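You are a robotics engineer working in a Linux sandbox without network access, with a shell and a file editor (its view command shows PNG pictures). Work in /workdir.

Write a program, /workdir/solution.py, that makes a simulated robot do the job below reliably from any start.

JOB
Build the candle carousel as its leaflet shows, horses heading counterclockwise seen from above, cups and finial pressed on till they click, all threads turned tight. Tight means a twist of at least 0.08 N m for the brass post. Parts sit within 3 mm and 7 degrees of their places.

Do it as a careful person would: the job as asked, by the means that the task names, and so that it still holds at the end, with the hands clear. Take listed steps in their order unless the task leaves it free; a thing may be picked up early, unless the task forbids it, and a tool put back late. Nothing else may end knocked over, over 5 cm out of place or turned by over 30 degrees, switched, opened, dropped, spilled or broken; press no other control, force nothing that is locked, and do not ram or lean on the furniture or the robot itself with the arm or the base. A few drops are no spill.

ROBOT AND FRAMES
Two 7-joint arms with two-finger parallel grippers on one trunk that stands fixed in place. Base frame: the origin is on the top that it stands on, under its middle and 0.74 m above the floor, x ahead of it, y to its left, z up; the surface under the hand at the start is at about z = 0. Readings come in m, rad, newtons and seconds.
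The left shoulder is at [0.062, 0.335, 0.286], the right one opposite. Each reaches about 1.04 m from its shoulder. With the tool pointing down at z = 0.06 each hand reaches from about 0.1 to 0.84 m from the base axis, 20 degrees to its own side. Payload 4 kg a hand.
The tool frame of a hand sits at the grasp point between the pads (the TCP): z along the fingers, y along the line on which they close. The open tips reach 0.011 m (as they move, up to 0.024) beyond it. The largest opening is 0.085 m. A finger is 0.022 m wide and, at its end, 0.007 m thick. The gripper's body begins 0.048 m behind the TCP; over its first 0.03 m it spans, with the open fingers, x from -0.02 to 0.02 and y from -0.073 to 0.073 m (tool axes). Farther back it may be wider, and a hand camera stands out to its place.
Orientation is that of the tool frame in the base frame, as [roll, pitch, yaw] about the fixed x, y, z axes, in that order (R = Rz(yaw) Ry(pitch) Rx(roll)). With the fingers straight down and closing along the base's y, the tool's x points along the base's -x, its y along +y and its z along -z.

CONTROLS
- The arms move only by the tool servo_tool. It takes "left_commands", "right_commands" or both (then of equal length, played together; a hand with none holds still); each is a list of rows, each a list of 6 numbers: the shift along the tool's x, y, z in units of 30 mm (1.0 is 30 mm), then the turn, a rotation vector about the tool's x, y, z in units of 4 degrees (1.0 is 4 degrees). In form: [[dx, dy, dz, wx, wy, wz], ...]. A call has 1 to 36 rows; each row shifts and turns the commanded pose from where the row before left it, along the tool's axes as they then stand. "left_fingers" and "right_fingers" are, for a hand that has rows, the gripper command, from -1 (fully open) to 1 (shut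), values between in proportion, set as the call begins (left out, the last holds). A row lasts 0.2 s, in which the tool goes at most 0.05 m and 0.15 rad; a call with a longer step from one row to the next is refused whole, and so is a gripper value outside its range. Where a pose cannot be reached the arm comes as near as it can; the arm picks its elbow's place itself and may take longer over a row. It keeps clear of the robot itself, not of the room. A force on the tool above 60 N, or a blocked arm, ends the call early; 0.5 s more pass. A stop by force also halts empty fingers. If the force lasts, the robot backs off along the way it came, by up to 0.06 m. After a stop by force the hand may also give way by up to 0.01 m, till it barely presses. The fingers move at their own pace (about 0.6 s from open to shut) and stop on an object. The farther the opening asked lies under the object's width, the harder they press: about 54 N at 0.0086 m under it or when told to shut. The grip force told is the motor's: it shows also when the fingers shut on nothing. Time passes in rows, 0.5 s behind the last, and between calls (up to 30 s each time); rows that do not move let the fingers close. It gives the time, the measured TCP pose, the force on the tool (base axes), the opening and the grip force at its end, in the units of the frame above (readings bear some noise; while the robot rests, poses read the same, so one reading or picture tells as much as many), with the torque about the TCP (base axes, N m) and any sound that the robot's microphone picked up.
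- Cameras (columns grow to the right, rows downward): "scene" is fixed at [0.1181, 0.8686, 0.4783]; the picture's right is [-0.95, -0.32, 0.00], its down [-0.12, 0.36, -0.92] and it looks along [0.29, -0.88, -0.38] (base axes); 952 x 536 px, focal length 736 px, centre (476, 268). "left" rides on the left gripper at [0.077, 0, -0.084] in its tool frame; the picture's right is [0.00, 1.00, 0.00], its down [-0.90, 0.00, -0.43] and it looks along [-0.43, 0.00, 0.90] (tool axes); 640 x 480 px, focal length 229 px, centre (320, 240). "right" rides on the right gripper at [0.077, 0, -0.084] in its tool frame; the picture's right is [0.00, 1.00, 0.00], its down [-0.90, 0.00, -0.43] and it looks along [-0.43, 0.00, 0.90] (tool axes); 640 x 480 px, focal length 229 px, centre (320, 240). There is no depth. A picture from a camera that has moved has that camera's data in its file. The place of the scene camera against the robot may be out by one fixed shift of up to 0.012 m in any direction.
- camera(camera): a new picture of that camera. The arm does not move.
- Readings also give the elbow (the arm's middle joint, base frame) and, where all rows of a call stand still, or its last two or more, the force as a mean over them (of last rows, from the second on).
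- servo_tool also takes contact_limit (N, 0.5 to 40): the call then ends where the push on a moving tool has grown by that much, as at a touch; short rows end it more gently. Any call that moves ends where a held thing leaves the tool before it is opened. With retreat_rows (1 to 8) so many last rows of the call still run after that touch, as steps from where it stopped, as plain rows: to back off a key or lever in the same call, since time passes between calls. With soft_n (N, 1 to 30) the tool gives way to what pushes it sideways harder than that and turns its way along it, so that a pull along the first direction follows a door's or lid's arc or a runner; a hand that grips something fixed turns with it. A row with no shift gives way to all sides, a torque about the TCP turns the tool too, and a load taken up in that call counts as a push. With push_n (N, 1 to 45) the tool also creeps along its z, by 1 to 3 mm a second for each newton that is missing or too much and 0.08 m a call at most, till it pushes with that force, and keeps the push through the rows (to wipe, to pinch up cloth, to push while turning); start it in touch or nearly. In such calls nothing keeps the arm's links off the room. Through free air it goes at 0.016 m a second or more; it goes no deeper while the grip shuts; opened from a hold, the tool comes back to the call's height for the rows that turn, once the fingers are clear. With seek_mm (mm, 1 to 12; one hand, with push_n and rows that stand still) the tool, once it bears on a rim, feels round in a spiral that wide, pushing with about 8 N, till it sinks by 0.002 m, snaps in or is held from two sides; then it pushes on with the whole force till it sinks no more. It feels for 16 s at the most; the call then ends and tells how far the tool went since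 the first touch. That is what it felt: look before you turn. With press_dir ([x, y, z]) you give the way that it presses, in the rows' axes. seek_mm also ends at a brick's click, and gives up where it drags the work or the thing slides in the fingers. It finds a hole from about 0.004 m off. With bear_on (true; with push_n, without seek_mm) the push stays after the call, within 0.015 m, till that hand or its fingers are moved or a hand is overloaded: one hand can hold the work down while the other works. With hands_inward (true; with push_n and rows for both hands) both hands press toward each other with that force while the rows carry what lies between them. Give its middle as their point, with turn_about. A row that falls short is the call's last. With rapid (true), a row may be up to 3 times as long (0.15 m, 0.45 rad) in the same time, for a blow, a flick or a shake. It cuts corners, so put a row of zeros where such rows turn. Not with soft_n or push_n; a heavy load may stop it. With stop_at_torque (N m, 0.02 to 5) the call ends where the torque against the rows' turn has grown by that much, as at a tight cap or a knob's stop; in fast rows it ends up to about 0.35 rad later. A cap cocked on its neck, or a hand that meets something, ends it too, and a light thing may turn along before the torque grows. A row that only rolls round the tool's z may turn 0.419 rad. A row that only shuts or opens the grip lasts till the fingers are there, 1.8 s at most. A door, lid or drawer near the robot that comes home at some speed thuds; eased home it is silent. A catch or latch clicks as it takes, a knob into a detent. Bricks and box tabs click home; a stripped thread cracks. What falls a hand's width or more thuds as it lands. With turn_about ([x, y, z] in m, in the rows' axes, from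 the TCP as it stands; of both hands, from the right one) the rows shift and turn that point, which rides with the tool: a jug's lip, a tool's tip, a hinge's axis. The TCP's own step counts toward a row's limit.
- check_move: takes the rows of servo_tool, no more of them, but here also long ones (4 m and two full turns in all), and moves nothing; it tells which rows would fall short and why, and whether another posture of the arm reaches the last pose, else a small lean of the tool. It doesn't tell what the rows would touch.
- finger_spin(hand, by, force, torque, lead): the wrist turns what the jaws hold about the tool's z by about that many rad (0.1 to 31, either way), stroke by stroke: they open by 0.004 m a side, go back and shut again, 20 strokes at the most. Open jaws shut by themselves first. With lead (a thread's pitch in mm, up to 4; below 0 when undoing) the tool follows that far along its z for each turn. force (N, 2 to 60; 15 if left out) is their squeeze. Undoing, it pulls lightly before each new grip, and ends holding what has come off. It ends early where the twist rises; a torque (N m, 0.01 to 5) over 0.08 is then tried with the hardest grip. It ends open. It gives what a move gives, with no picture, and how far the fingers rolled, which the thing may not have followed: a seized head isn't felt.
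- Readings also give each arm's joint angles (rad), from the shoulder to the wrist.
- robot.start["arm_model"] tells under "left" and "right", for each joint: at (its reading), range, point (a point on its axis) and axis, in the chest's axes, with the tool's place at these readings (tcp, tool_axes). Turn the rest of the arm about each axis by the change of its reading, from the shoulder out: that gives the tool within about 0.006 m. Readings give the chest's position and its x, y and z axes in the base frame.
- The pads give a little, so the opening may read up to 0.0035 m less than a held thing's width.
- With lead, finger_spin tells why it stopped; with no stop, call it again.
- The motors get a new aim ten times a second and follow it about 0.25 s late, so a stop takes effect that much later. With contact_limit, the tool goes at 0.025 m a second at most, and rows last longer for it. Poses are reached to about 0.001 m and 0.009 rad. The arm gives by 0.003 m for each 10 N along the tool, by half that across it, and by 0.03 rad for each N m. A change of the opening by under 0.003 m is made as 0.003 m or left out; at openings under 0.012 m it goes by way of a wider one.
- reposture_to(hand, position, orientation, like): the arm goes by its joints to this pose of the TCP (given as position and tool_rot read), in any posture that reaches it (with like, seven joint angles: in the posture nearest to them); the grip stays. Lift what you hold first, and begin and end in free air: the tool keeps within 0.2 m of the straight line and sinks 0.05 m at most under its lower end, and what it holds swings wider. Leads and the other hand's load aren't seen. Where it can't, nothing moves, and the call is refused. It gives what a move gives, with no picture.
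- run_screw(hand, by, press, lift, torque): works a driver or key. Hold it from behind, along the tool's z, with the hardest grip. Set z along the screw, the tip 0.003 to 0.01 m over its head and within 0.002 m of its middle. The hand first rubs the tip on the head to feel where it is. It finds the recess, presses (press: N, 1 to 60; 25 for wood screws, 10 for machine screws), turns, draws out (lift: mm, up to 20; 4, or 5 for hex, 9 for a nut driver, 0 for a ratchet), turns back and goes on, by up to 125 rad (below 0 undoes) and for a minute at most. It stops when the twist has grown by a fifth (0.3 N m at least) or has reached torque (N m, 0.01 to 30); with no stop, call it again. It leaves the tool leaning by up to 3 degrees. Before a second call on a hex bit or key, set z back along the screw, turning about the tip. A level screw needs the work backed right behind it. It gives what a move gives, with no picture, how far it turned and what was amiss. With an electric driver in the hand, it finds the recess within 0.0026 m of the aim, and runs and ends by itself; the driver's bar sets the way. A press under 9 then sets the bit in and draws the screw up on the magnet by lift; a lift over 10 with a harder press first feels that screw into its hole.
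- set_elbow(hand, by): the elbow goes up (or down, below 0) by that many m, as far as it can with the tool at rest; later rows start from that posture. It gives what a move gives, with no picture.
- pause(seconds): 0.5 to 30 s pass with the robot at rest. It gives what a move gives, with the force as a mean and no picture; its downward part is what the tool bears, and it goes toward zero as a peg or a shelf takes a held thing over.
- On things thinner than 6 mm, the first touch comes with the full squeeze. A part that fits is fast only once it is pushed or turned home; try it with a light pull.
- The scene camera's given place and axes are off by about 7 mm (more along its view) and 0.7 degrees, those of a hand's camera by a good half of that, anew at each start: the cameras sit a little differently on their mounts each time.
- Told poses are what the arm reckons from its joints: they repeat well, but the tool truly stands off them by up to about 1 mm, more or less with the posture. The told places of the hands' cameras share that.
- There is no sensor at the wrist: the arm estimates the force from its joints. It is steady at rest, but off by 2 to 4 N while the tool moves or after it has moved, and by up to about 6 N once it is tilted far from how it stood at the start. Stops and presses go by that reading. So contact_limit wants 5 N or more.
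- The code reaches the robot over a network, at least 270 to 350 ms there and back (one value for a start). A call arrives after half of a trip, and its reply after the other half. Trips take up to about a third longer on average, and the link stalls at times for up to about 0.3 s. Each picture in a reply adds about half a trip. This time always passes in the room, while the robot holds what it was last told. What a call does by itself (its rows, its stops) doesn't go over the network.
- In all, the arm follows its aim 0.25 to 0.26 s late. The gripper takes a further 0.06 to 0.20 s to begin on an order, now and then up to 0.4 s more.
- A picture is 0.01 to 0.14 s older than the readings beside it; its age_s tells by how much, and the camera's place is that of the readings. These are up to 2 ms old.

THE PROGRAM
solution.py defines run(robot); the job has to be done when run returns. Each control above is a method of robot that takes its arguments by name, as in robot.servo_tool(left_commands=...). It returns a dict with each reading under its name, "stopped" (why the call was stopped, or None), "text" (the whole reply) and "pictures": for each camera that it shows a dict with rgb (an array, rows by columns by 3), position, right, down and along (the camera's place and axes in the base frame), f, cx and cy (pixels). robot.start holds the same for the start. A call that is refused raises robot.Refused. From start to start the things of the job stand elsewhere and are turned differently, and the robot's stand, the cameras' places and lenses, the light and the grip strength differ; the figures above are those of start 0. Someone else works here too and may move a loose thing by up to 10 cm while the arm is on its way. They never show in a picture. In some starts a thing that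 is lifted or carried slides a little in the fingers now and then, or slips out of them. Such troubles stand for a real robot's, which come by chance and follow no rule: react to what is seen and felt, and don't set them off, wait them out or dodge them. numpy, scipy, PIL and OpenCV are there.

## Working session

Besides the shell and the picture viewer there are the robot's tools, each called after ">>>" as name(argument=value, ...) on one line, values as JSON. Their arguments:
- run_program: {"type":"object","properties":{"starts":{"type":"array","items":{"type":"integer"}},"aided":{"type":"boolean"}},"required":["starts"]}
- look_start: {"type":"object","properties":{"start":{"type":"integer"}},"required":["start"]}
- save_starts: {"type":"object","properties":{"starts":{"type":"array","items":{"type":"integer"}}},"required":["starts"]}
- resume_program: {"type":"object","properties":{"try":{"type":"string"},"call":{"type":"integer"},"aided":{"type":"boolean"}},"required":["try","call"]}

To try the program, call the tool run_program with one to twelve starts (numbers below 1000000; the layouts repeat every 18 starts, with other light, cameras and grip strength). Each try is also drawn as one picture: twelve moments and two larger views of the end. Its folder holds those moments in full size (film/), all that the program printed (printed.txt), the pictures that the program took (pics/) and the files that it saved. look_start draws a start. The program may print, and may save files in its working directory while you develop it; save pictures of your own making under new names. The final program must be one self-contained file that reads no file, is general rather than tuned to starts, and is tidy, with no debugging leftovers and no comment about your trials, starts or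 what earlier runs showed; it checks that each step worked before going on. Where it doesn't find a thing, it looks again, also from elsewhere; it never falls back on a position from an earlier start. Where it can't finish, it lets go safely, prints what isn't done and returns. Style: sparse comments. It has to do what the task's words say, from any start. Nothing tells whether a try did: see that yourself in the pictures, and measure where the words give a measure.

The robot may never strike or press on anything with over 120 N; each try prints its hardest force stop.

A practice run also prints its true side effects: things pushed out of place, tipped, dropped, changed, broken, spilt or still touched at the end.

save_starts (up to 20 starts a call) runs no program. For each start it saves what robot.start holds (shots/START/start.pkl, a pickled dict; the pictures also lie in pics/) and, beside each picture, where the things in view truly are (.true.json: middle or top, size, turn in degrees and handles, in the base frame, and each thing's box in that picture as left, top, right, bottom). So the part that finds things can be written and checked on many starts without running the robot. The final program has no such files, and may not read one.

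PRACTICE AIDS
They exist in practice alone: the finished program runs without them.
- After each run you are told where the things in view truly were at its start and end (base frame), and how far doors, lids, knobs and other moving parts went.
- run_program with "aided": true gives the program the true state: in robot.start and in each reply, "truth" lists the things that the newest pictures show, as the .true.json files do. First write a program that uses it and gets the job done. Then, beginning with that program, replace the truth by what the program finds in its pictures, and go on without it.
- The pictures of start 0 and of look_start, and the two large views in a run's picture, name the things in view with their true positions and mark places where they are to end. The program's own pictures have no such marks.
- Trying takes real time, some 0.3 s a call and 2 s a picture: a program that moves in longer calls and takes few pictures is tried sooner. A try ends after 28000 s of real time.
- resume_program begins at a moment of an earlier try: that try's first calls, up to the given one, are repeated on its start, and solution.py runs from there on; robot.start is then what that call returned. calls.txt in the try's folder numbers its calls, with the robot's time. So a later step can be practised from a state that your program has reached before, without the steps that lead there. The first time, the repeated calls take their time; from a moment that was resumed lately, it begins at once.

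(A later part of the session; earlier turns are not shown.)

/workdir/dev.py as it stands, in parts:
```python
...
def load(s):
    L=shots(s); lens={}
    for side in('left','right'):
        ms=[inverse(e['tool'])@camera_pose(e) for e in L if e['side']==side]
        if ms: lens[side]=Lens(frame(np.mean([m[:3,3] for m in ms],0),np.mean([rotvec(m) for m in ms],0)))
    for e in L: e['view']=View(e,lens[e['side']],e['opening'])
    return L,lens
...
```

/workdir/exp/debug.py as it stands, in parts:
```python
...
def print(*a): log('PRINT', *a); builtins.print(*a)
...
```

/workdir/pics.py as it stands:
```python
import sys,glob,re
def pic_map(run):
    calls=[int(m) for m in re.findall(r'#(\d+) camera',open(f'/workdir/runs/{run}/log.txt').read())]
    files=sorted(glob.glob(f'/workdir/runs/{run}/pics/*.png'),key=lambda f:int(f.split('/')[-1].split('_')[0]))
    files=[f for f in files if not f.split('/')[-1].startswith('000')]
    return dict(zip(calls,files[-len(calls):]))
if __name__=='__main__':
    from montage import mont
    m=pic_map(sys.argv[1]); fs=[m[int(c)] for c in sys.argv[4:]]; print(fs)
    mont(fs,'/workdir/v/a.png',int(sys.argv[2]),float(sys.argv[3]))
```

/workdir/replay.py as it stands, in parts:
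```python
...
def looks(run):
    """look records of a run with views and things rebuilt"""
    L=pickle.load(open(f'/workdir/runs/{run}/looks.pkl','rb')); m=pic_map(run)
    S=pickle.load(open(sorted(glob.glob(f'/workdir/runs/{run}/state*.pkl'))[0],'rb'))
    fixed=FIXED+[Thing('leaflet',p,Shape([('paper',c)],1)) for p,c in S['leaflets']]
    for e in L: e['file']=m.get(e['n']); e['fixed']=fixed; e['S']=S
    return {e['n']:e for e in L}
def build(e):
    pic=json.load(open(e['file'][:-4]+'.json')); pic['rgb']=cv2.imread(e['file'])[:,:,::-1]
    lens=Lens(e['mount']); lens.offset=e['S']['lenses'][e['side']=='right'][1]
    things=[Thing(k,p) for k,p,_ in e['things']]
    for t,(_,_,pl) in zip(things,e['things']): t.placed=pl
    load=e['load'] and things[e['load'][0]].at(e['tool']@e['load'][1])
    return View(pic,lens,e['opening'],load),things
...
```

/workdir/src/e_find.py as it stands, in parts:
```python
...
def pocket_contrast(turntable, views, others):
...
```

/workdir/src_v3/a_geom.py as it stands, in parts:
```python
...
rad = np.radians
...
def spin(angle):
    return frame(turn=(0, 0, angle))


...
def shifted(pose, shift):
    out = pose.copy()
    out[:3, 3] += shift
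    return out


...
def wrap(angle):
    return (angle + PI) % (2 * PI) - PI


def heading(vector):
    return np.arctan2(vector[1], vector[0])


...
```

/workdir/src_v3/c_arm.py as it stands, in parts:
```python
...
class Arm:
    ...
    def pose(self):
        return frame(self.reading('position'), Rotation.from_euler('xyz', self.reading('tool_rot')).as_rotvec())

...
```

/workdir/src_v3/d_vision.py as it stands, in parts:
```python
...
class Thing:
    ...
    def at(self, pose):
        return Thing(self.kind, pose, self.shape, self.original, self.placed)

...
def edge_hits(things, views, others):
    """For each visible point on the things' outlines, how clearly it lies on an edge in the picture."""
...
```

```bash
cd /workdir; cat src/e_find.py; cat exp/debug.py; cat replay.py; cat t26.py; cat t25.py
```

```text
# ---------------------------------------------------------------- finding things

CELL = 0.004
LEAFLET_SLOPE = np.tan(rad(30))
LEVELS = np.array([0.001, 0.006, 0.012, 0.02, 0.028, 0.038, 0.05, 0.065, 0.085, 0.11, 0.135, 0.16])
TRACED = ['red', 'gold', 'blue', 'green', 'paper']
DECKS = (('base', 'blue'), ('turntable', 'gold'), ('turntable', 'shade'))
TABLE = (np.array([-0.06, -0.9]), np.array([0.8, 1.0]))


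class Grid:
    """Level sheets of cells over a part of the table, for laying the pictures over one another."""

    def __init__(self, low, high):
        self.low = np.array(low)
        self.count = np.ceil((np.array(high) - low) / CELL).astype(int)
        self.xy = self.low + CELL * np.moveaxis(np.indices(self.count), 0, -1)

    def gather(self, view, image, z):
        """The picture as it falls on the sheet at height z."""
        to_camera = inverse(view.pose)[:3] @ [[0, CELL, self.low[0]], [CELL, 0, self.low[1]], [0, 0, z], [0, 0, 1]]
        lens = np.array([[view.f, 0, view.centre[0]], [0, view.f, view.centre[1]], [0, 0, 1]])
        sheet = cv2.warpPerspective(image, lens @ to_camera, tuple(self.count[::-1]),
                                    flags=cv2.INTER_LINEAR | cv2.WARP_INVERSE_MAP)
        rows, columns = np.ogrid[:self.count[0], :self.count[1]]
        sheet[to_camera[2, 0] * columns + to_camera[2, 1] * rows + to_camera[2, 2] < 0.03] = 0
        return sheet

    def colours(self, views, known, spare=()):
        """For each colour and level, the share of the views that show it there, known things left out."""
        total = np.zeros((len(LEVELS), *self.count, len(TRACED) + 1), np.float32)
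        for view in views:
            free = ~view.cover(known, 2, spare)
            image = np.dstack([view.map(c) * free for c in TRACED] + [free]).astype(np.float32)
            span = ((self.xy - view.pose[:2, 3]) ** 2).sum(-1) + view.pose[2, 3] ** 2
            weight = ((0.15 / span) ** 2).clip(0, 2).astype(np.float32)[..., None]
            for level, z in enumerate(LEVELS):
                total[level] += weight * np.dstack([self.gather(view, image[..., k:k + 3], z) for k in (0, 3)])
        return np.moveaxis(total[..., :-1] / (total[..., -1:] + 0.1), -1, 0).copy()


def template(kind, rest, made={}):
    """Points where the part's colours should show, and points beside them where they should not."""
    key = (kind, rest.tobytes())
    if key not in made:
        shape, rows = SHAPES[kind], []
        skin = shape.skin(max(0.004, shape.radius / 12))
        solids = shape.distances(skin).argmin(1)
        inward = np.array([corners.mean(0) for corners in shape.corners])[solids] - skin
        points = apply(rest, skin + np.clip(inward, -0.003, 0.003) * (1, 1, 0))
        colours = np.array(shape.colours)[solids]
        for colour in sorted(set(colours) & set(TRACED)):
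            inner = points[(colours == colour) & (points[:, 2] < LEVELS[-1]) & (points[:, 2] > 0.002)]
            outer = (inner[:, None] + ring(0.012, 0, 6)).reshape(-1, 3)
            outer = outer[shape.distances(apply(inverse(rest), outer)).min(1) > 0.007]
            for group, weight in ((inner, 1), (outer, -0.7)):
                group = np.random.default_rng(0).permutation(group)[:24]
                rows += [(*p, TRACED.index(colour), weight / len(group)) for p in group]
        made[key] = np.array(rows)
        made[key][:, 4] /= made[key][:, 4].clip(0).sum()
    return made[key]


def proposals(kind, rest, grid, colours, number):
    """The poses at which the part's template best meets the colours."""
    pad = int(SHAPES[kind].radius * 2 / CELL) + 5
    best, choice, rows = np.full(grid.count, -1.0), np.zeros(grid.count), template(kind, rest)
    folds = FOLDS.get(kind, 0) if lean(rest) < 0.1 else 1
    steps = 1 if not folds else 12 if folds < 3 else 4
    for yaw in np.arange(steps) * 2 * PI / max(folds, 1) / steps:
        total = np.zeros(grid.count + 2 * pad, np.float32)
        for (x, y, z), (colour, weight) in zip(apply(spin(yaw), rows[:, :3]), rows[:, 3:]):
            i, j = pad - round(x / CELL), pad - round(y / CELL)
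            sheet = colours[int(colour), np.abs(LEVELS - z).argmin()]
            total[i:i + grid.count[0], j:j + grid.count[1]] += np.float32(weight) * sheet
        total = total[pad:-pad, pad:-pad]
        choice[total > best] = yaw
        best = np.maximum(best, total)
    peaks = np.argwhere((best == ndimage.maximum_filter(best, 7)) & (best > 0.12))
    peaks = peaks[np.argsort(-best[tuple(peaks.T)])[:number]]
    return [Thing(kind, upright((*grid.xy[i, j], 0), choice[i, j]) @ rest) for i, j in peaks]


def best_views(thing, views, others, number=4):
    def worth(view):
        return agreement(thing, view, others)[1] ** 2 / norm(thing.middle - view.pose[:3, 3])

    shown = [v for v in views if v.inside(v.project(thing.middle), -thing.shape.radius * 400)]
    shown = sorted(shown, key=lambda view: norm(thing.middle - view.pose[:3, 3]))[:2 * number + 2]
    return sorted(shown, key=worth, reverse=True)[:number]


def settle(thing, views, others, shift=0.006, turn=0.2, reaches=(5, 3, 2)):
    """The thing moved on its level to where it fits the pictures best."""
    turns = thing.kind in FOLDS or lean(thing.pose) > 0.1
    doubt = [shift, shift, 0, 0, 0, turn * turns]
    return thing.at(fit([thing], views, others, doubt, frame(thing.middle), reaches) @ thing.pose)


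def turned(thing, angle):
    return thing.at(upright(thing.middle, angle) @ frame(-thing.middle) @ thing.pose)


def pocket_contrast(turntable, views, others):
    total = 0.0
    for view in views:
        _, pixels, normals, colours = outline(turntable, view, others)
        k = colours == COLOURS.index('shade')
        total += (view.sample('shade', pixels[k] - 1.5 * normals[k])
                  - view.sample('shade', pixels[k] + 1.5 * normals[k])).sum()
    return total


def face_pockets(turntable, views, others):
    """The turntable turned to where its pockets show."""
    turns = [turntable.at(turntable.pose @ spin(a)) for a in rad(np.arange(-60, 60, 5))]
    return max(turns, key=lambda thing: pocket_contrast(thing, views, others))


def overlap(a, b):
    if norm(a.middle - b.middle) > a.shape.radius + b.shape.radius:
        return False
    depths = a.shape.distances(apply(inverse(a.pose), b.points + UP * 0.002)).min(1)
    return depths.min() < -0.003 - 0.012 * (a.kind == 'leaflet') or (depths < 0.001).mean() > 0.15


def candidates(wanted, views, known, area, fallen, floor=0.0):
    """Likely poses, each with its score, of so many things of each kind on a floor of that height."""
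    grid, ranked = Grid(*area), []
    colours = grid.colours(views, known, DECKS if floor else ())
    for kind, number in wanted.items():
        for tip in [(0, 0)] + FALLEN.get(kind, []) * (kind in fallen):
            for guess in proposals(kind, shifted(resting(kind, tip), UP * floor), grid, colours, number + 2 + (not any(tip))):
                shown = best_views(guess, views, known)
                if not shown:
                    continue
                guesses = [turned(guess, k * PI / 6) for k in range(12 if kind == 'horse' else 1)]
                for guess in sorted(guesses, key=lambda thing: -score(thing, shown[:3], known))[:2]:
                    thing = settle(guess, shown, known)
                    if kind == 'turntable':
                        thing = settle(face_pockets(thing, shown[:2], known), shown, known)
                    things = [thing]
                    if kind == 'horse' or any(tip):
                        things.append(settle(turned(thing, PI), shown, known))
                    ranked += [(score(thing, shown, known), thing) for thing in things]
    return ranked


def leaning(ranked, views, known):
    """The best few candidates again, where they fit the pictures clearly better propped on a known thing."""
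    def propped(thing, gap):
        return any(other.shape.clearance(other.pose, thing.points) < gap for other in known)

    best = [thing for _, thing in sorted(ranked, key=lambda pair: -pair[0])[:6] if propped(thing, 0.012)]
    for thing in best[:4]:
        shown = best_views(thing, views, known)
        tipped = [thing.at(frame(thing.middle, turn) @ frame(-thing.middle) @ thing.pose)
                  for turn in [(0, 0, 0), *ring(0.35, 0, 8), *ring(0.7, 0, 8)]]
        tipped = [guess.at(shifted(guess.pose, UP * (thing.bottom - guess.bottom))) for guess in tipped]
        for guess in sorted(tipped, key=lambda guess: -score(guess, shown, known))[:3]:
            free = guess.at(fit([guess], shown, known, [0.005] * 3 + [0.25] * 3, frame(guess.middle), (9, 6, 4, 2)) @ guess.pose)
            if (propped(free, 0.005) and free.bottom > -0.003
                    and snugness([free], shown, known) > snugness([thing], shown, known) + 0.1):
                yield score(free, shown, known), free


def pick_out(ranked, wanted, known, least):
    """The best of the candidates that are not in the way of the known things or of one another."""
    found = []
    for quality, thing in sorted(ranked, key=lambda pair: -pair[0]):
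        spare = wanted[thing.kind] - sum(t.kind == thing.kind for t in found)
        if quality > least and spare and not any(overlap(other, thing) for other in known * (not thing.placed) + found):
            found.append(thing.anew())
    return found


def detect(wanted, views, known, fallen=('finial',), least=0.42):
    return pick_out(candidates(wanted, views, known, TABLE, fallen), wanted, known, least)


def find_leaflets(views):
    """Wide white boards that lean back from an edge on the table."""
    grid = Grid((0.42, -1.1), (0.75, 1.1))
    paper = grid.colours(views, [])[TRACED.index('paper')]
    slope = np.mean([np.roll(paper[k], -round(LEVELS[k] * LEAFLET_SLOPE / CELL), 0) for k in range(9)], axis=0)
    white = ndimage.binary_opening(slope[:-15] > 0.55, np.ones((3, 3)))
    if not white.any():
        return []
    front = int(np.percentile(white.argmax(0)[white.any(0)], 30))
    runs, count = ndimage.label(ndimage.binary_closing(white[front:front + 3].any(0), iterations=12))
    boards = []
    for edge in (grid.xy[front, runs == k + 1] for k in range(count)):
        if len(edge) * CELL > 0.12:
            side = [(-3, 0), (200, 0), (270 * LEAFLET_SLOPE - 3, 270)]
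            shape = Shape([('paper', slab(side, len(edge) * CELL * 500 + 8))])
            boards.append(Thing('leaflet', frame((*edge.mean(0), 0)), shape))
    return boards


def bare_table(view):
    """Mask of the wide, smooth, grey stretches in a picture."""
    shade = cv2.GaussianBlur(view.map('shade'), (0, 0), 1.0)
    steep = np.hypot(cv2.Sobel(shade, -1, 1, 0), cv2.Sobel(shade, -1, 0, 1)) / 8 > 0.022
    smooth = ~ndimage.binary_closing(steep, iterations=2) & (view.map('plain') > 0.3) & (shade > -0.45)
    patches, _ = ndimage.label(ndimage.binary_opening(smooth, iterations=2))
    sizes = np.bincount(patches.ravel())
    return ndimage.binary_dilation((sizes > 9000)[patches] & (patches > 0), iterations=2)


def find_clutter(views, known):
    """Points on whatever else stands on the table: all room that no picture shows to be empty."""
    grid = Grid(*TABLE)
    levels = np.arange(0.004, 0.16, 0.012)
    bare, seen = np.zeros((2, len(levels), *grid.count), np.float32)
    for view in views:
        free = ~view.cover(known, 5)
        image = np.dstack([bare_table(view) & free, free]).astype(np.float32)
        for level, z in enumerate(levels):
            sheet = grid.gather(view, image, z)
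            bare[level] += sheet[..., 0]
            seen[level] += sheet[..., 1]
    solid = (bare < 0.2 * seen + 0.1) & (seen > 1.5)
    solid[0] = ndimage.binary_opening(solid[0], iterations=2)
    patches, _ = ndimage.label(solid[0])
    in_masts_shadow = norm(grid.xy, axis=2) < 0.15
    solid[0] &= (np.bincount(patches.ravel()) * CELL ** 2)[patches] > np.where(in_masts_shadow, 0.003, 0.0012)
    solid = np.logical_and.accumulate(solid, axis=0)
    crust = solid & ~ndimage.binary_erosion(solid)
    crust[:, 1::2] = crust[:, :, 1::2] = False
    level, i, j = np.nonzero(crust)
    return np.c_[grid.xy[i, j], levels[level]]


import builtins, pickle, time as _time, traceback, os, glob
LOG = open('log.txt', 'w')
np.set_printoptions(suppress=True, linewidth=220)
def log(*a): builtins.print(*a, file=LOG, flush=True)
def mm(v): return np.round(np.asarray(v) * 1000, 1)
def brief(p): return f'{mm(p[:3,3])} yaw {np.degrees(heading(p[:3,0])):.1f} lean {np.degrees(lean(p)):.1f}'
NAMES = {'carousel base':'base','carousel turntable':'turntable','carousel horse':'horse','striped canopy':'canopy','wooden fan':'fan','short red candle':'candle','brass post':'post','yellow finial':'finial','candle cup':'cup'}
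class Proxy:
    def __init__(s, robot, n=0):
        s.r, s.start, s.Refused, s.n, s.truth, s.b = robot, robot.start, robot.Refused, n, None, None
    def __getattr__(s, name):
        def call(**k):
            s.n += 1
            try: r = getattr(s.r, name)(**k)
            except s.Refused as e:
                log(f'  #{s.n} {name} REFUSED {e}'); raise
            if name == 'camera':
                s.truth = r.get('truth'); log(f'  #{s.n} camera {k["camera"]}'); return r
            if name == 'check_move':
                if 'fall short' in r['text']: log(f'  #{s.n} check', r['text'][:230].replace('\n', ' '))
                return r
            side = k.get('hand') or ('left' if 'left_commands' in k else 'right')
            o = {a: (len(b) if a.endswith('commands') else np.round(b, 3).tolist()) for a, b in k.items() if a not in ('hand', 'press_dir', 'like', 'orientation', 'position')}
            x = {a: b for a, b in r.items() if not a.startswith(('left_', 'right_', 'chest', 'stopped', 'left joints', 'right joints')) and a not in ('time', 'text', 'pictures', 'truth')}
            log(f'  #{s.n} {name[:5]}', ' '.join(f'{a.replace("_commands","").replace("left_","").replace("right_","")}={b}' for a, b in o.items()), f't{r["time"]:.0f}', mm(r[side + '_position']), 'F', np.round(r[side + '_ft_force']), f'w{r[side + "_width"]*1000:.1f}', (r['stopped'] or '')[:70], str(x)[:260] if x else '')
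            return r
        return call
def truth_of(b, part):
    T = [t for t in (b.robot.truth or []) if NAMES.get(t['name']) == part.kind]
    if not T: return ''
    t = min(T, key=lambda t: norm(t['centre'] - part.middle))
    return f"TRUTH {mm(t['centre'])} z {t['foot_top_z']} yaw {t['yaw']} tilt {t['tilt']} (mine {mm(part.middle)})"
def hook(cls, name, before=None, after=None):
    f = getattr(cls, name)
    def g(self, *a, **k):
        if before: before(self, *a, **k)
        r = f(self, *a, **k)
        if after: after(self, r, *a, **k)
        return r
    setattr(cls, name, g)
def save_state(b):
    pickle.dump(dict(start={k: v for k, v in b.robot.start.items() if k in ('arm_model', 'chest position')}, things=[(t.kind, t.pose, t.placed) for t in b.things],
                     leaflets=[(t.pose, t.shape.all_corners) for t in b.fixed if t.kind == 'leaflet'], clutter=b.clutter.astype(np.float16), readings={k: v for k, v in b.arms[0].readings.items() if k.startswith(('left_', 'right_'))},
                     lenses=[(b.lenses[a].mount, b.lenses[a].offset) for a in b.arms]), open(f'state{b.robot.n}.pkl', 'wb'))
def load_state(robot, path):
    S = pickle.load(open(path, 'rb')); robot.start.update(S['start'])
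    for k, v in S['readings'].items(): robot.start.setdefault(k, v)
    robot.start['pictures'] = pickle.load(open('/workdir/shots/0/start.pkl', 'rb'))['pictures']
    b = Builder(robot)
    for k, p, placed in S['things']: b.things.append(Thing(k, p)); b.things[-1].placed = placed
    b.fixed += [Thing('leaflet', p, Shape([('paper', c)], 1)) for p, c in S['leaflets']]; b.clutter = S['clutter'].astype(float)
    for a, (m, o) in zip(b.arms, S['lenses']): b.lenses[a].mount, b.lenses[a].offset = m, o
    return b
T0 = _time.time()
def on_mount(b, kind): log(f'== {kind} state{b.robot.n} real {_time.time()-T0:.0f}'); b.arm.load or save_state(b)
hook(Builder, 'mount', on_mount)
hook(Builder, 'fetch', lambda b, p: log(f' plan {p.arm.side} charge {p.charge:.2f} part {brief(p.part.pose)} tilts {np.degrees(tilt_of(p.pick)):.0f}/{np.degrees(tilt_of(p.place)):.0f} cam {p.pick[2,0]:.1f} w {p.width}'),
     lambda b, r, p: log(' fetched', brief(p.part.pose), truth_of(b, p.part)))
def flip_scores(b, t, views, others):
    if t.kind != 'horse': return ''
    return ' flipped %.2f' % score(settle(turned(t, PI), views, others, 0.004, 0.1, (8, 4, 2)), views, others)
LOOKS = []
def on_look(b, v, arm):
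    b.last = v
    LOOKS.append(dict(n=b.robot.n, side=arm.side, offset=v.lens.offset, mount=v.lens.mount, opening=arm.opening, tool=arm.pose, truth=b.robot.truth, things=[(t.kind, t.pose, t.placed) for t in b.things],
                      load=arm.load and (b.things.index(arm.load.original), arm.load.pose), caller=traceback.extract_stack()[-3].name))
    pickle.dump(LOOKS, open('looks.pkl', 'wb'))
hook(Scene, 'look', None, on_look)
def on_aim(b, goal, *a):
    if not b.arm.load and getattr(b, 'plan', None):
        t = b.plan.part; log(' hover score %.2f snug %.2f' % (score(t, [b.last], b.all_but(t)), snugness([t], [b.last], b.all_but(t))), flip_scores(b, t, [b.last], b.all_but(t)), truth_of(b, t))
hook(Builder, 'aim', on_aim)
hook(Builder, 'come_down', lambda b, p: setattr(b, 'plan', p))
hook(Builder, 'check_hold', lambda b, v: setattr(b, 'z0', b.arm.held.bottom), lambda b, r, v: (log(' in hand', truth_of(b, b.arm.held)), b.z0 != b.arm.held.bottom and log('NOTE slid %.1f' % (1000 * (b.z0 - b.arm.held.bottom)))))
def fast_snug(b, v):
    fast = [t for t in b.work if t.kind in FAST]; return snugness(fast, v, b.all_but(*fast))
hook(Scene, 'sight_work', None, lambda b, r, v, *a: log(' base', r, 'snug %.2f' % fast_snug(b, v), brief(b.base.pose), truth_of(b, b.base), *[brief(t.pose) + truth_of(b, t) for t in b.of_kind('turntable', True) if 'horse' in b.to_do()]))
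hook(Scene, 'find_work', lambda b, v: log('NOTE find_work'))
hook(Builder, 'drag', lambda b, p: log('NOTE drag', p.kind))
hook(Builder, 'turn_turntable', lambda b, p: log('NOTE turn'))
def gone_scores(b, t, views):
    if t.placed:
        others = b.all_but(t); V = best_views(t, views, others)
        log(' check', t.kind, len(b.work), [[tuple(np.round(agreement(t.at(p), v, others), 2).tolist()) for v in V] for p in (t.pose, t.pose @ spin(PI))[:1 + (t.kind == 'horse')]])
hook(Scene, 'is_gone', gone_scores, lambda b, r, t, v: r and log('NOTE gone', t.kind, t.placed, brief(t.pose)))
hook(Builder, 'insert', lambda b, seat: log(' insert at', brief(seat), 'foot', brief(b.arm.held.pose)), lambda b, r, seat: log(' inserted, foot', brief(b.arm.held.pose)))
hook(Builder, 'release', lambda b, *a: setattr(b, 'part', b.arm.load.original))
hook(Builder, 'deliver', lambda b, s, p: log(f' place tilt {np.degrees(tilt_of(p)):.0f} cam {p[2,0]:.1f}'), lambda b, r, s, p: log(' placed score %.2f seen %.2f' % agreement(b.part, b.last, b.all_but(b.part)), truth_of(b, b.part)))
hook(Scene, 'explore', None, lambda b, r: log(' found', [(t.kind, np.round(t.pose[:2, 3], 3).tolist()) for t in b.things], [(mm(l.offset[:3, 3]), np.round(np.degrees(rotvec(l.offset)), 2)) for l in b.lenses.values()]))
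def on_review(b, r, *a):
    for t in r: log('NOTE found', t.kind, 'PLACED' * t.placed, brief(t.pose), truth_of(b, t))
    log(' review', 'missing', dict(b.missing(COUNTS)), [(t['name'], t['centre'], t['tilt']) for t in b.robot.truth or [] if NAMES.get(t['name']) in b.missing(COUNTS)])
hook(Scene, 'review', None, on_review)
hook(Builder, 'set_down', None, lambda b, r, s: log(' set down', brief(b.part.pose)))
def print(*a): log('PRINT', *a); builtins.print(*a)
_run = run
def run(robot):
    try:
        if 'arm_model' in robot.start and robot.start.get('time', 0) < 0.5: _run(Proxy(robot))
        else:
            path = open('/workdir/resume.txt').read().strip()
            b = load_state(Proxy(robot, int(path.split('state')[-1][:-4])), path); b.build(); b.stand_down(); print(b.to_do())
    except Exception: log(traceback.format_exc()); builtins.print('CRASH', traceback.format_exc()[-200:])
    log('end real %.0f' % (_time.time() - T0))
from dev import *
import json
from pics import pic_map
def looks(run):
    """look records of a run with views and things rebuilt"""
    L=pickle.load(open(f'/workdir/runs/{run}/looks.pkl','rb')); m=pic_map(run)
    S=pickle.load(open(sorted(glob.glob(f'/workdir/runs/{run}/state*.pkl'))[0],'rb'))
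    fixed=FIXED+[Thing('leaflet',p,Shape([('paper',c)],1)) for p,c in S['leaflets']]
    for e in L: e['file']=m.get(e['n']); e['fixed']=fixed; e['S']=S
    return {e['n']:e for e in L}
def build(e):
    pic=json.load(open(e['file'][:-4]+'.json')); pic['rgb']=cv2.imread(e['file'])[:,:,::-1]
    lens=Lens(e['mount']); lens.offset=e['S']['lenses'][e['side']=='right'][1]
    things=[Thing(k,p) for k,p,_ in e['things']]
    for t,(_,_,pl) in zip(things,e['things']): t.placed=pl
    load=e['load'] and things[e['load'][0]].at(e['tool']@e['load'][1])
    return View(pic,lens,e['opening'],load),things
def crop(view,c,zoom=3,size=300):
    p=view.project(np.array(c,float)); A=np.array([[zoom,0,size/2-zoom*p[0]],[0,zoom,size/2-zoom*p[1]]])
    return cv2.warpAffine((255*np.clip(view.rgb*view.gain/255,0,1)**.75).astype(np.uint8),A,(size,size),flags=cv2.INTER_CUBIC)
# horse insertions: errors in the pocket's frame (t = along the horse, r = across)
import re,sys,glob,numpy as np
def vec(s): return np.array(s.replace(',',' ').split(),float)
for f in sorted(sum([glob.glob(f'runs/{p}*/log.txt') for p in sys.argv[1:]],[])):
    kind=None; rec=None
    for l in open(f):
        if l.startswith('=='): kind=l.split()[1]
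        if kind!='horse': continue
        if l.startswith(' place tilt'): rec=dict(seeks=[],tilt=l.split()[2],cam=l.split()[4])
        if not rec: continue
        m=re.findall(r'TRUTH \[([^\]]*)\] z \[[^\]]*\] yaw (\S+) tilt (\d+) \(mine \[([^\]]*)\]',l)
        if l.startswith(' in hand') and m: rec['h']=vec(m[0][0])-vec(m[0][3]); rec['hy']=float(m[0][1]); rec['ht']=m[0][2]
        if l.startswith(' base') and len(m)>1 and 'at' not in rec:
            rec['c']=vec(m[1][0])-vec(m[1][3]); mine=float(re.findall(r'yaw (\S+) lean',l)[1]); rec['ty']=(float(m[1][1])-mine+60)%120-60
        if l.startswith(' insert at'): rec['at']=float(re.findall(r'yaw (\S+)',l)[0]); p=re.findall(r'\[([^\]]*)\]',l); rec['aim']=vec(p[1])-vec(p[0])
        if 'seek_mm' in l:
            m=re.search(r"first touch': \[([^\]]*)\]",l); rec['seeks'].append(vec(m[1])*1000 if m else np.zeros(3))
        if (l.startswith(' inserted') or 'does not go in' in l) and 'at' in rec and 'h' in rec and 'c' in rec:
            a=np.radians(rec['at']); R=np.array([[np.cos(a),np.sin(a)],[-np.sin(a),np.cos(a)]]); g=lambda v:'%4.1f,%4.1f'%tuple(R@v[:2])
            tot=R@(rec['h']+rec['aim']-rec['c'])[:2]-(39.1*np.radians(rec['ty']),0)
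            z=re.search(r'foot \[([^\]]*)\]',l)
            print(f[5:8],f[14:16],rec['tilt'],rec['cam'],'hand',g(rec['h']),'tl',rec['ht'],'ctr',g(rec['c']),'yaw %4.1f'%rec['ty'],'TOT %4.1f,%4.1f'%tuple(tot),'z%.1f'%vec(z[1])[2] if z else 'FAIL',' '.join('(%s)'%g(s) for s in rec['seeks']))
            rec=None
# replay searches: groups of consecutive tour looks, with a part missing
from replay import *
from t19 import state
def groups(run):
    L=looks(run); lines=open(f'runs/{run}/log.txt').read().split('\n'); cur=[]
    for l in lines:
        if ' camera ' in l and l.startswith('  #'):
            n=int(l.split()[0][1:])
            if L[n]['caller']=='tour': cur.append(L[n])
        if l.startswith(' review') or l.startswith(' found'):
            if l.startswith(' review') and cur: yield cur
            cur=[]
if __name__=='__main__':
  run,kind=sys.argv[1:3]; lo,hi=map(int,sys.argv[3:5]); b=state(run); keep=[]
  for g in groups(run):
    if not lo<=g[0]["n"]<=hi or len(g)>8 or norm(g[0]["tool"][:2,3]-(.31,.58))<.1: continue
    views=[build(e)[0] for e in g]; things=build(g[0])[1]
    T=[t for e in g for t in e['truth'] if KIND.get(t['name'])==kind and t['tilt']>10]
    if not T: continue
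    T=T[0]; b.things=[t for t in things if not(t.kind==kind and norm(t.middle-T['centre'])<.03)]; t0=time.time()
    f=b.review(views,around(np.array(T['centre']),.15),.42)
    print(g[0]['n'],len(g),'true',T['centre'],T['yaw'],T['tilt'],'d %.2f'%norm(views[0].pose[:3,3]-T['centre']),[(np.round(t.middle,3).tolist(),round(np.degrees(heading(t.pose[:3,0]))),round(np.degrees(lean(t.pose))),round(score(t,best_views(t,views,b.all_but(t)),b.all_but(t)),2),round(snugness([t],best_views(t,views,b.all_but(t)),b.all_but(t)),2)) for t in f],'%.0fs'%(time.time()-t0),flush=True)
```

```bash
cd /workdir; cat src/f_plan.py
```

```text
# ---------------------------------------------------------------- grips and routes

HOVER, PLACE_HOVER, CARRY_HEIGHT = 0.055, 0.015, 0.045
PICK_GAP, RELEASE_GAP, SQUEEZE = 0.016, 0.007, 0.0086
STEEPEST = rad(62)
WALL = 0.77
PAD = 0.011
# Pinch point, yaws, width, how far the fingertips reach past that point, and a charge on the less sure grips.
PINCHES = {'cup': [((0, 0, 0.019), [0], 0.0208, 0.008, 0), ((0, 0, 0.023), [0], 0.0208, 0.007, 2)],
           'post': [((0, 0, 0.135), [0], 0.0118, 0.018, 0), ((0, 0, 0.05), [0], 0.0118, 0.008, 1)],
           'turntable': [((0, 0, 0.118), [0], 0.019, 0.014, 0), ((0, 0, 0.05), [0], 0.024, 0.012, 1)],
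           'horse': [((-0.011, 0, 0.037), [0, PI], 0.012, 0.009, 0), ((0.008, 0, 0.039), [0, PI], 0.012, 0.009, 0),
                     ((-0.00125, 0, 0.025), [PI / 2, -PI / 2], 0.0425, 0.008, 3),
                     ((0, 0, 0.006), [PI / 2, -PI / 2], 0.034, 0.008, 4)],
           'candle': [((0, 0, 0.04), [0], 0.0135, 0.012, 0), ((0, 0, 0.027), [0], 0.0135, 0.008, 2)],
           'canopy': [((0, 0, 0.038), [0], 0.0288, 0.007, 0)],
           'fan': [((0, 0, 0.022), [0], 0.0312, 0.008, 0)],
           'finial': [((0, 0, 0.028), [0], 0.0245, 0.009, 0)]}
Grip = namedtuple('Grip', 'pose width charge')
Transfer = namedtuple('Transfer', 'charge arm part seat pick place width hover', defaults=[None])


def twins(pose, kind):
    """The poses in which a part is as good as in this one."""
    return [pose] if kind == 'horse' else [pose @ spin(angle) for angle in rad(np.arange(0, 360, 15))]


def stops_at(spot, kind, tips):
    """The poses in which a part, tipped in one of these ways, could be left at a spot."""
    return [upright((*spot, 0), yaw) @ resting(kind, tip) for tip in tips
            for yaw in rad(np.arange(0, 360, 30 if kind == 'horse' or any(tip) else 360))]


def workable(pose, steepest=STEEPEST):
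    return -pose[2, 2] > np.cos(steepest) and abs(pose[2, 1]) < 0.12


def grips(part):
    """Tool poses in the part's frame at which the fingers fit round it, their tips just above what it rests on."""
    skin, poses, bottom = part.at(np.eye(4)).points, twins(part.pose, part.kind), part.bottom
    for point, yaws, width, bite, charge in PINCHES[part.kind]:
        for yaw, tilt in itertools.product(yaws, rad(np.arange(-170, 181, 10))):
            pinch = tool_pose(point, yaw, tilt)
            seen = next((pose @ pinch for pose in poses if workable(pose @ pinch)), None)
            if seen is None:
                continue
            height, down, aside = seen[2, 3] - bottom - 0.002, -seen[2, 2], max(abs(seen[2, 0]), 1e-6)
            edge = min(PAD, (height - min(bite, height / (down + aside)) * down) / aside)
            depth = min(bite, (height - edge * aside) / down)
            pose = pinch @ frame((np.sign(seen[2, 0]) * (PAD - edge), 0, depth - tip_reach(width)))
            if (hand_shape(width).clearance(pose, skin) > -0.0012
                    and hand_shape(width + RELEASE_GAP).clearance(pose, skin) > 0.001):
                yield Grip(pose, width, charge)


class Room:
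    """Points that a hand and its load have to keep clear of."""

    def __init__(self, points):
        self.points = points[np.argsort(points[:, 2])].astype(np.float32)
        self.heights = self.points[:, 2].copy()

    def near(self, centre, radius):
        return Room(self.points[norm(self.points - centre, axis=1) < radius])

    def gap(self, shape, pose):
        corners = apply(pose, shape.all_corners)
        low, high = corners.min(0), corners.max(0)
        points = self.points[np.searchsorted(self.heights, low[2] - 0.03):]
        points = points[(points[:, 1] > low[1] - 0.03) & (points[:, 1] < high[1] + 0.03)]
        return min(shape.clearance(pose, points), WALL - high[0]), low[2]

    def hand_gap(self, opening, pose):
        gap, lowest = self.gap(hand_shape(opening), pose)
        return gap if lowest > 0.001 else -1

    def clear(self, poses, opening, load, least):
        return all(self.hand_gap(opening, pose) > least
                   and (load is None or self.gap(load.shape, pose @ load.pose)[0] > least) for pose in poses)

    def arm_clear(self, arm, track, opening):
        along, tall = np.linspace(0, 1, 8)[:, None], self.points[np.searchsorted(self.heights, 0.17):]
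        for joints in track[::-3]:
            tool, points, _ = arm.chain(joints)
            upper, fore = (points[k] + along * (points[k + 2] - points[k]) for k in (1, 3))
            if cdist(fore, tall).min() < 0.065 or hand_shape(opening).clearance(tool, upper, 0.1) < 0.07:
                return False
        return True

    def route(self, arm, joints, start, goal, opening, load=None, low=False):
        """A way up, across and down again, and the joint angles at its end."""
        step = 0.04 if load is None else 0.025
        lowest = 0.2 if load is None else 0.06 + start[2, 3] - load.at(start @ load.pose).bottom
        for back, extra in itertools.product((0, 0.1), (0, 0.06, 0.12, 0.18, 0.24)):
            a, b = start @ frame((0, 0, -back)), goal @ frame((0, 0, -back))
            high_a, high_b = (shifted(pose, UP * max(0, lowest + extra - pose[2, 3])) for pose in (a, b))
            if not self.clear(through([start, a, high_a], step) + through([high_b, b, goal], step), opening, load, 0.002):
                continue
            for turns in (0, 1, -1):
                across = [high_a] + arm.sweep(high_a, high_b, turns, step)
                path = through([start, a, *across, b, goal], step)
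                track = arm.follow(joints, path)
                if track and self.clear(across[1:-1], opening, load, 0.015) and self.arm_clear(arm, track, opening):
                    if low:
                        sunk = through([start, a, *self.sink(across, a, b, opening, load), b, goal], step)
                        sunk_track = arm.follow(joints, sunk)
                        if sunk_track and self.arm_clear(arm, sunk_track, opening) and arm.reaches([sunk]):
                            return sunk, sunk_track[-1]
                    return path, track[-1]
        return None, None

    def sink(self, poses, start, end, opening, load):
        """The poses lowered as far as is safe, down to the height at which things are carried."""
        def safe(pose):
            return load.at(pose @ load.pose).bottom > CARRY_HEIGHT and self.clear([pose], opening, load, 0.02)

        heights = [pose[2, 3] - 0.015 * next(k for k in itertools.count() if not safe(shifted(pose, UP * -0.015 * (k + 1))))
                   for pose in poses]
        heights[0], heights[-1] = max(heights[0], start[2, 3]), max(heights[-1], end[2, 3])
        return [shifted(pose, UP * (z - pose[2, 3])) for pose, z in zip(poses, ndimage.maximum_filter1d(heights, 3))]


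def stances(arms, poses, grip, gap, room, steepest=STEEPEST):
    """For each arm the tool poses that leave room for the hand, with what speaks against them."""
    poses = [pose @ grip.pose for pose in poses if workable(pose @ grip.pose, steepest)]
    found = {arm: [] for arm in arms}
    for pose, ease in zip(poses, zip(*[arm.posture(poses)[1] for arm in arms if poses])):
        free = room.hand_gap(grip.width + gap, pose) if max(ease) > 0 else 0
        if free > 0.0025 and room.hand_gap(grip.width, pose) > 0.0025:
            charge = (tilt_of(pose) / 0.9) ** 2 - min(pose[2, 0], 0) + 3 * ramp(free, 0.012, 0.002)
            for arm, room_left in zip(arms, ease):
                if room_left > 0:
                    found[arm].append((charge + 2 * ramp(room_left, 0.6, 0), pose))
    return found


def options(arms, parts, seats, room_for, steepest=STEEPEST):
    """All pairs of a stance at a part and one at a seat with the same grip, the best first."""
    kind, places, pairs = parts[0].kind, {}, []
    others = room_for(parts[0] if len({part.original for part in parts}) == 1 else None)
    rooms = [others.near(seat[:3, 3], 0.42) for seat in seats]
    for part in parts:
        room = room_for(part).near(part.middle, 0.42)
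        for grip in grips(part):
            key = np.round(grip.pose, 4).tobytes()
            if key not in places:
                places[key] = [stances(arms, twins(seat, kind), grip, RELEASE_GAP, rooms[number], steepest)
                               for number, seat in enumerate(seats)]
            if any(found[arm] for found in places[key] for arm in arms):
                picks = stances(arms, twins(part.pose, kind), grip, PICK_GAP, room)
                pairs += [Transfer(grip.charge + pick[0] + 1.5 * place[0], arm, part, seat, pick[1], place[1], grip.width)
                          for arm in arms for seat, found in zip(seats, places[key])
                          for place in found[arm] for pick in picks[arm]]
    return sorted(pairs, key=lambda plan: plan.charge)


def fetching(plan):
    """Steps for rehearse: goal, opening, load, and whether to go straight."""
    above, wide = shifted(plan.pick, plan.hover), plan.width + PICK_GAP
    load = plan.part.at(inverse(plan.pick) @ plan.part.pose)
    return [(above, wide, None, False), (plan.pick, wide, None, True), (above, plan.width, load, True)]


def placing(place, width, load, entry):
    return [(shifted(place, UP * (entry + PLACE_HOVER)), width, load, False), (place, width + RELEASE_GAP, None, True)]


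def rehearse(arm, room, steps):
    """The legs for the steps, as far as they can be made."""
    legs, joints, start = [], arm.joints, arm.pose
    for goal, opening, load, straight in steps:
        if straight:
            leg = blend(start, goal, 0.02)
            track = room.clear(leg, opening, load, 0.001) and arm.follow(joints, leg)
            joints = track[-1] if track and room.arm_clear(arm, track, opening) else None
        else:
            leg, joints = room.route(arm, joints, start, goal, opening, load)
        if joints is None:
            break
        legs.append(leg)
        start = goal
    return legs


def first_feasible(plans, room_for, entry, patience=40):
    """The first of the transfers that clears everything and that the robot says it can follow."""
    strikes = Counter()
    for plan in plans:
        pick, place = (plan.arm, id(plan.pick)), (plan.arm, id(plan.place))
        if strikes[pick] >= 3 or strikes[place] >= 2:
            continue
        room = room_for(plan.part, plan.arm)
        for slant in (0, 0.6, -0.6):
            plan = plan._replace(hover=HOVER * (UP + slant * np.cross(plan.pick[:3, 1], UP)))
            steps = fetching(plan)
            legs = rehearse(plan.arm, room, steps + placing(plan.place, plan.width, steps[-1][2], entry))
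            if len(legs) >= 3:
                break
        if len(legs) == 5 and plan.arm.reaches(legs):
            return plan
        if len(legs) < 3 or len(legs) == 5 and not plan.arm.reaches(legs[:3]):
            strikes[pick] += 3
        else:
            strikes.update([pick, place])
        patience -= 1
        if not patience:
            break
    return None


def onward(arm, seats, room, entry, steepest=STEEPEST):
    """The best of the seats for the load as it is held, and the tool's pose there."""
    grip = Grip(inverse(arm.load.pose), arm.width, 0)
    found = [(charge, seat, place) for seat in seats for charge, place in stances(
        [arm], twins(seat, arm.load.kind), grip, RELEASE_GAP, room.near(seat[:3, 3], 0.42), steepest)[arm]]
    for _, seat, place in sorted(found, key=lambda choice: choice[0])[:30]:
        legs = rehearse(arm, room, placing(place, arm.width, arm.load, entry))
        if len(legs) == 2 and arm.reaches(legs):
            return seat, place
    return None


def pinch_from_above(arms, part, room_for):
    """A way to take hold of an upright part where it stands, with the fingers straight down."""
    for plan in options(arms, [part], [part.pose], room_for, 0.05):
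        plan = plan._replace(hover=UP * HOVER)
        legs = tilt_of(plan.pick) < 0.05 and rehearse(plan.arm, room_for(part, plan.arm), fetching(plan)[:2])
        if legs and len(legs) == 2 and plan.arm.reaches(legs):
            return plan
    return None


def dragging(arms, part, room_for):
    """An arm, its pose with the shut fingertips on top of the part, and a shift that takes the part into the open."""
    room, points = room_for(part).near(part.middle, 0.42), part.points
    top = points[np.argmax(points[:, 2] - 0.7 * norm((points - part.middle)[:, :2], axis=1))]

    def freedom(shift):
        gaps = [room.gap(part.shape, shifted(part.pose, shift * share))[0] for share in (0.2, 0.4, 0.6, 0.8, 1, 1, 1)]
        return np.minimum(gaps, 0.03).mean() + 3 * min(*gaps, 0) - 0.03 * norm(part.middle + shift)

    touches = [tool_pose(top, yaw, tilt) @ frame((PAD * bool(tilt), 0, -tip_reach(0)))
               for tilt in rad([0, 25, 45]) for yaw in rad(np.arange(0, 360, 30))]
    for shift in sorted([*ring(0.045, 0, 16), *ring(0.08, 0, 16)], key=freedom, reverse=True)[:12]:
        for touch, arm in itertools.product(touches, arms):
            ends = [touch, shifted(touch, shift)]
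            if arm.posture(ends)[1].min() > 0 and room.clear(ends, 0, None, 0.003):
                steps = [(shifted(touch, UP * 0.02), 0, None, False)] + [(end, 0, None, True) for end in ends]
                legs = rehearse(arm, room_for(part, arm), steps)
                if len(legs) == 3 and arm.reaches(legs):
                    return arm, touch, shift
    return None
```

```bash
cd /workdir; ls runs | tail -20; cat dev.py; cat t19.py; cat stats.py
```

```text
022_start67
022_start68
022_start69
023_start38
023_start45
023_start60
023_start61
023_start66
023_start67
023_start68
024_start61
025_start61
026_start61
027_start18
027_start21
027_start28
027_start29
027_start33
027_start34
027_start35
import glob,pickle,os,sys,time
for f in sorted(glob.glob('/workdir/src/*.py')): exec(compile(open(f).read(),f,'exec'))
TRUTH=pickle.load(open('/workdir/truth.pkl','rb'))
def shots(s):
    L=pickle.load(open(glob.glob(f'/workdir/runs/00[789]_start{s}/shots.pkl')[0] if isinstance(s,int) else s,'rb'))
    for e in L: e['rgb']=cv2.imdecode(e['png'],1)
    return L
def grid(ims,cols):
    h=max(i.shape[0] for i in ims); w=max(i.shape[1] for i in ims)
    M=np.zeros((-(-len(ims)//cols)*h,cols*w,3),np.uint8)
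    for k,i in enumerate(ims): r,c=divmod(k,cols); M[r*h:r*h+i.shape[0],c*w:c*w+i.shape[1]]=i
    return M
def save(ims,cols,name='a'): cv2.imwrite(f'/workdir/v/{name}.png',grid(ims,cols)[:,:,::-1])
MOUNT=np.eye(4); MOUNT[:3,:3]=np.array([[0,1,0],[-0.9028,0,-0.43],[-0.43,0,0.9028]]).T; MOUNT[:3,3]=[0.077,0,-0.084]
KIND={'carousel base':'base','carousel turntable':'turntable','carousel horse':'horse','striped canopy':'canopy','wooden fan':'fan','short red candle':'candle','brass post':'post','yellow finial':'finial','candle cup':'cup'}
def true_pose(t):
    k=KIND[t['name']]; c=np.array(t['centre']); yaw=rad(t['yaw'])
    if t['tilt']<5: return upright((c[0],c[1],c[2]-t['size'][2]/2),yaw)
    return None
def load(s):
    L=shots(s); lens={}
    for side in('left','right'):
        ms=[inverse(e['tool'])@camera_pose(e) for e in L if e['side']==side]
        if ms: lens[side]=Lens(frame(np.mean([m[:3,3] for m in ms],0),np.mean([rotvec(m) for m in ms],0)))
    for e in L: e['view']=View(e,lens[e['side']],e['opening'])
    return L,lens
def overlay(view,things,focus,others=(),zoom=None,size=300,reach=2,gamma=0.75):
    px=view.project(apply(focus.pose,focus.shape.all_corners)); c=(px.min(0)+px.max(0))/2; h=max((px.max(0)-px.min(0)).max()*0.62,16) if zoom is None else zoom
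    k=size/2/h; A=np.array([[k,0,size/2-k*c[0]],[0,k,size/2-k*c[1]]])
    im=cv2.warpAffine((255*np.clip(view.rgb*view.gain/255,0,1)**gamma).astype(np.uint8),A,(size,size),flags=cv2.INTER_CUBIC)
    for t in things:
        _,p,n,col=outline(t,view,[o for o in others if o is not t])
        for q in p: cv2.circle(im,tuple(np.round((A@np.r_[q,1])*16).astype(int)),12,(0,255,255),-1,cv2.LINE_AA,4)
    return im
def calibrated(s):
    cal={**pickle.load(open('/workdir/cal0.pkl','rb')),**pickle.load(open('/workdir/cal1.pkl','rb'))}
    L,lens=load(s)
    for k in lens: lens[k].offset=cal[s,k][0]
    return L,lens
FIXED=[Thing('mast',np.eye(4),MAST)]+[Thing('ped',frame((0.06,y,0)),PEDESTAL) for y in(0.33,-0.33)]
def report(s,found):
    out=[]; used=set()
    for t in found:
        c=[(norm(np.array(u['centre'][:2])-t.middle[:2]),i,u) for i,u in enumerate(TRUTH[s]) if KIND.get(u['name'])==t.kind]
        d,i,u=min(c,key=lambda v:v[0]) if c else (9,-1,None)
        if d<0.01:
            used.add(i); e=''
            if t.kind in('horse','turntable','base'): f=FOLDS[t.kind]; e='/%.0f'%(np.degrees(wrap((heading(t.pose[:3,0])-rad(u['yaw']))*f))/f)
            out.append(f"{t.kind[:3]} {d*1000:.1f}{e} q{getattr(t,'quality',0):.2f}")
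        else: out.append(f"?{t.kind} {np.round(t.pose[:2,3],3)} {np.degrees(heading(t.pose[:3,0])):.0f} q{getattr(t,'quality',0):.2f}")
    print(s,' | '.join(out),'MISSING',[(u['name'],u['centre']) for i,u in enumerate(TRUTH[s]) if i not in used and u['name'] in KIND],flush=True)
from t12 import *
def state(run,n=None):
    fs=sorted(glob.glob(f'runs/{run}/state*.pkl'),key=lambda f:int(f.split('state')[-1][:-4]))
    S=pickle.load(open(fs[-1] if n is None else f'runs/{run}/state{n}.pkl','rb'))
    st=dict(pickle.load(open('shots/0/start.pkl','rb'))); st.update(S['start'])
    b=Dry(Fake(st)); b.out=[]
    b.things=[Thing(k,p,placed=pl) for k,p,pl in S['things']]; b.fixed+=[Thing('leaflet',p,Shape([('paper',c)],1)) for p,c in S['leaflets']]; b.clutter=S['clutter'].astype(float)
    for a in b.arms: b.park(a)
    return b
if __name__=='__main__':
    b=state('022_start60'); cup=[t for t in b.of_kind('cup',False)][0]
    print([np.round(t.pose[:3,3],3) for t in b.of_kind('cup',False)], np.degrees(lean(cup.pose)))
    for g in grips(cup):
        print(round(np.degrees(tilt_of(g.pose))*np.sign(g.pose[2,0])),np.round(g.pose[:3,3]*1000,1),end=' ; ')
import re,sys,numpy as np
num=r'(-?[\d.]+)'
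for run in sys.argv[1:]:
    kind=None; out=[]; n=0
    for l in open(f'runs/{run}/log.txt'):
        if l.startswith('=='): kind=l.split()[1]; n=0; out.append('\n '+kind[:4])
        m=re.search(r'TRUTH \[([^\]]*)\].*?\(mine \[([^\]]*)\]',l)
        d=np.array(m[1].split(),float)-np.array(m[2].split(),float) if m else None
        f=lambda d:'?' if d is None or abs(d).max()>25 else '%.0f,%.0f,%.0f'%tuple(d+0.0)
        if l.startswith(' plan'): out.append(l.split()[1][0]+re.search(r'tilts (\S+)',l)[1])
        if l.startswith(' hover'): out.append('hov'+' '.join(re.findall(r' (-?\d\.\d\d)',l.split('TRUTH')[0])))
        if l.startswith(' in hand'):
            n+=1
            if n>0: out.append('hand '+f(d))
        if l.startswith(' base'): out.append('B%s %s'%(re.search(r'snug (\S+)',l)[1],f(d).rsplit(',',1)[0]))
        if 'seek' in l: out.append('SEEK')
        if 'snap' in l: out.append('snap'+re.search(r'push_n=(\d+)|$',l)[0][7:])
        if l.startswith(' placed'): out.append('pl '+' '.join(re.findall(r' (-?\d\.\d\d)',l.split('TRUTH')[0])))
        if l.startswith(' set down'): out.append('SETDOWN')
        if l.startswith('NOTE'): out.append('*'+l[5:].strip()[:150].replace('  ',' '))
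        if l.startswith('Traceback'): out.append('CRASH')
        if l.startswith('PRINT'): out.append('!!'+l[6:].strip().replace('Trouble: ','')[:40])
    print(run,' | '.join(out).replace('| \n','\n'))
```

```bash
cd /workdir; export OMP_NUM_THREADS=1 OPENBLAS_NUM_THREADS=1
cat > t27.py <<'EOF'
# turntable yaw: edge hits and pocket contrast by angle, in every look with the turntable placed and horses to do
from replay import *
for run in sys.argv[1:]:
    L=looks(run)
    for n,e in L.items():
        kinds=[k for k,p,pl in e['things'] if pl]
        if 'turntable' not in kinds or kinds.count('horse')>2 or 'candle' in kinds or e['caller']!='deliver': continue
        T=[t for t in e['truth'] if t['name']=='carousel turntable']
        if not T or not e['file']: continue
        view,things=build(e); tt=[t for t in things if t.kind=='turntable'][0]
        group=[t for t in things if t.placed and t.kind in('turntable','horse')]
        others=e['fixed']+[t for t in things if t not in group and not(view.load and t is view.load.original)]
        c=np.array(T[0]['centre']); d=np.r_[c[:2]-tt.pose[:2,3],0]
        tt.pose=shifted(tt.pose,d)
        true=wrap(3*(rad(T[0]['yaw'])-heading(tt.pose[:3,0])))/3
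        A=0.06*np.arange(-17,18); hit=[];con=[]
        for a in A:
            t=tt.at(tt.pose@spin(true+a)); hit.append(edge_hits([t],[view],others).sum()); con.append(pocket_contrast(t,[view],others))
        hit=np.array(hit); con=np.array(con); far=np.abs(A)>0.2
        print(run[:3],run[9:],n,'H',len(group)-1,'load' if view.load else '    ','prior %4.0f'%np.degrees(true),'hits best %4.0f  true %.0f far %.0f'%(np.degrees(A[hit.argmax()]),hit[~far].max(),hit[far].max()),'| con best %4.0f true %.1f far %.1f'%(np.degrees(A[con.argmax()]),con[~far].max(),con[far].max()),flush=True)
EOF
python t27.py $(cd runs; ls -d 023* 027*) 2>&1 | grep ' H 0'
```

```text
023 38 188 H 0      prior   -0 hits best    0  true 244 far 179 | con best    0 true 79.0 far 23.2
023 38 263 H 0 load prior    0 hits best    0  true 213 far 176 | con best    0 true 60.9 far 18.9
023 38 302 H 0 load prior    1 hits best    3  true 212 far 168 | con best    0 true 53.0 far 15.9
023 45 285 H 0      prior   -1 hits best    0  true 229 far 163 | con best    0 true 53.4 far 11.3
023 45 298 H 0 load prior   -1 hits best    0  true 123 far 83 | con best    0 true 35.1 far 11.5
023 60 269 H 0      prior    0 hits best    0  true 282 far 213 | con best    0 true 75.9 far 18.5
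023 60 282 H 0 load prior    0 hits best    3  true 119 far 95 | con best    3 true 38.5 far 10.2
023 61 347 H 0      prior   -0 hits best    0  true 194 far 156 | con best    0 true 45.3 far 14.5
023 61 361 H 0 load prior    1 hits best    0  true 140 far 103 | con best    0 true 30.9 far 11.4
023 66 380 H 0      prior    0 hits best   -3  true 390 far 350 | con best    0 true 66.9 far 15.4
023 66 502 H 0 load prior   -0 hits best    0  true 220 far 177 | con best    0 true 48.5 far 14.2
023 68 258 H 0      prior    0 hits best    0  true 282 far 202 | con best    0 true 63.7 far 20.1
023 68 271 H 0 load prior    0 hits best    0  true 164 far 124 | con best    0 true 33.7 far 10.3
027 18 200 H 0      prior    0 hits best    0  true 253 far 190 | con best    0 true 69.7 far 22.3
027 18 213 H 0 load prior    0 hits best    0  true 115 far 89 | con best    0 true 32.4 far 12.7
027 18 239 H 0 load prior   -0 hits best    0  true 220 far 187 | con best    0 true 35.2 far 11.3
027 21 194 H 0      prior   -2 hits best    0  true 191 far 128 | con best    0 true 46.2 far 15.9
027 21 208 H 0 load prior   -0 hits best    0  true 227 far 169 | con best    0 true 41.1 far 8.9
027 28 194 H 0      prior   -0 hits best    0  true 249 far 179 | con best    0 true 80.7 far 22.8
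027 28 208 H 0 load prior    0 hits best    0  true 169 far 122 | con best    0 true 51.7 far 15.4
027 29 198 H 0      prior    0 hits best    0  true 223 far 165 | con best    0 true 56.9 far 18.5
027 29 213 H 0 load prior   -0 hits best    0  true 115 far 81 | con best    3 true 40.9 far 11.7
027 33 232 H 0      prior   -1 hits best    0  true 238 far 179 | con best    0 true 76.4 far 24.0
027 33 245 H 0 load prior   -0 hits best    3  true 115 far 108 | con best    0 true 13.2 far 6.0
027 34 194 H 0      prior   -0 hits best    0  true 288 far 205 | con best    0 true 80.7 far 23.9
027 34 207 H 0 load prior    0 hits best    0  true 212 far 165 | con best    0 true 46.5 far 10.6
027 35 239 H 0      prior   -0 hits best    0  true 228 far 164 | con best    0 true 80.8 far 16.8
027 35 252 H 0 load prior    0 hits best    0  true 166 far 132 | con best    0 true 43.4 far 13.1
```

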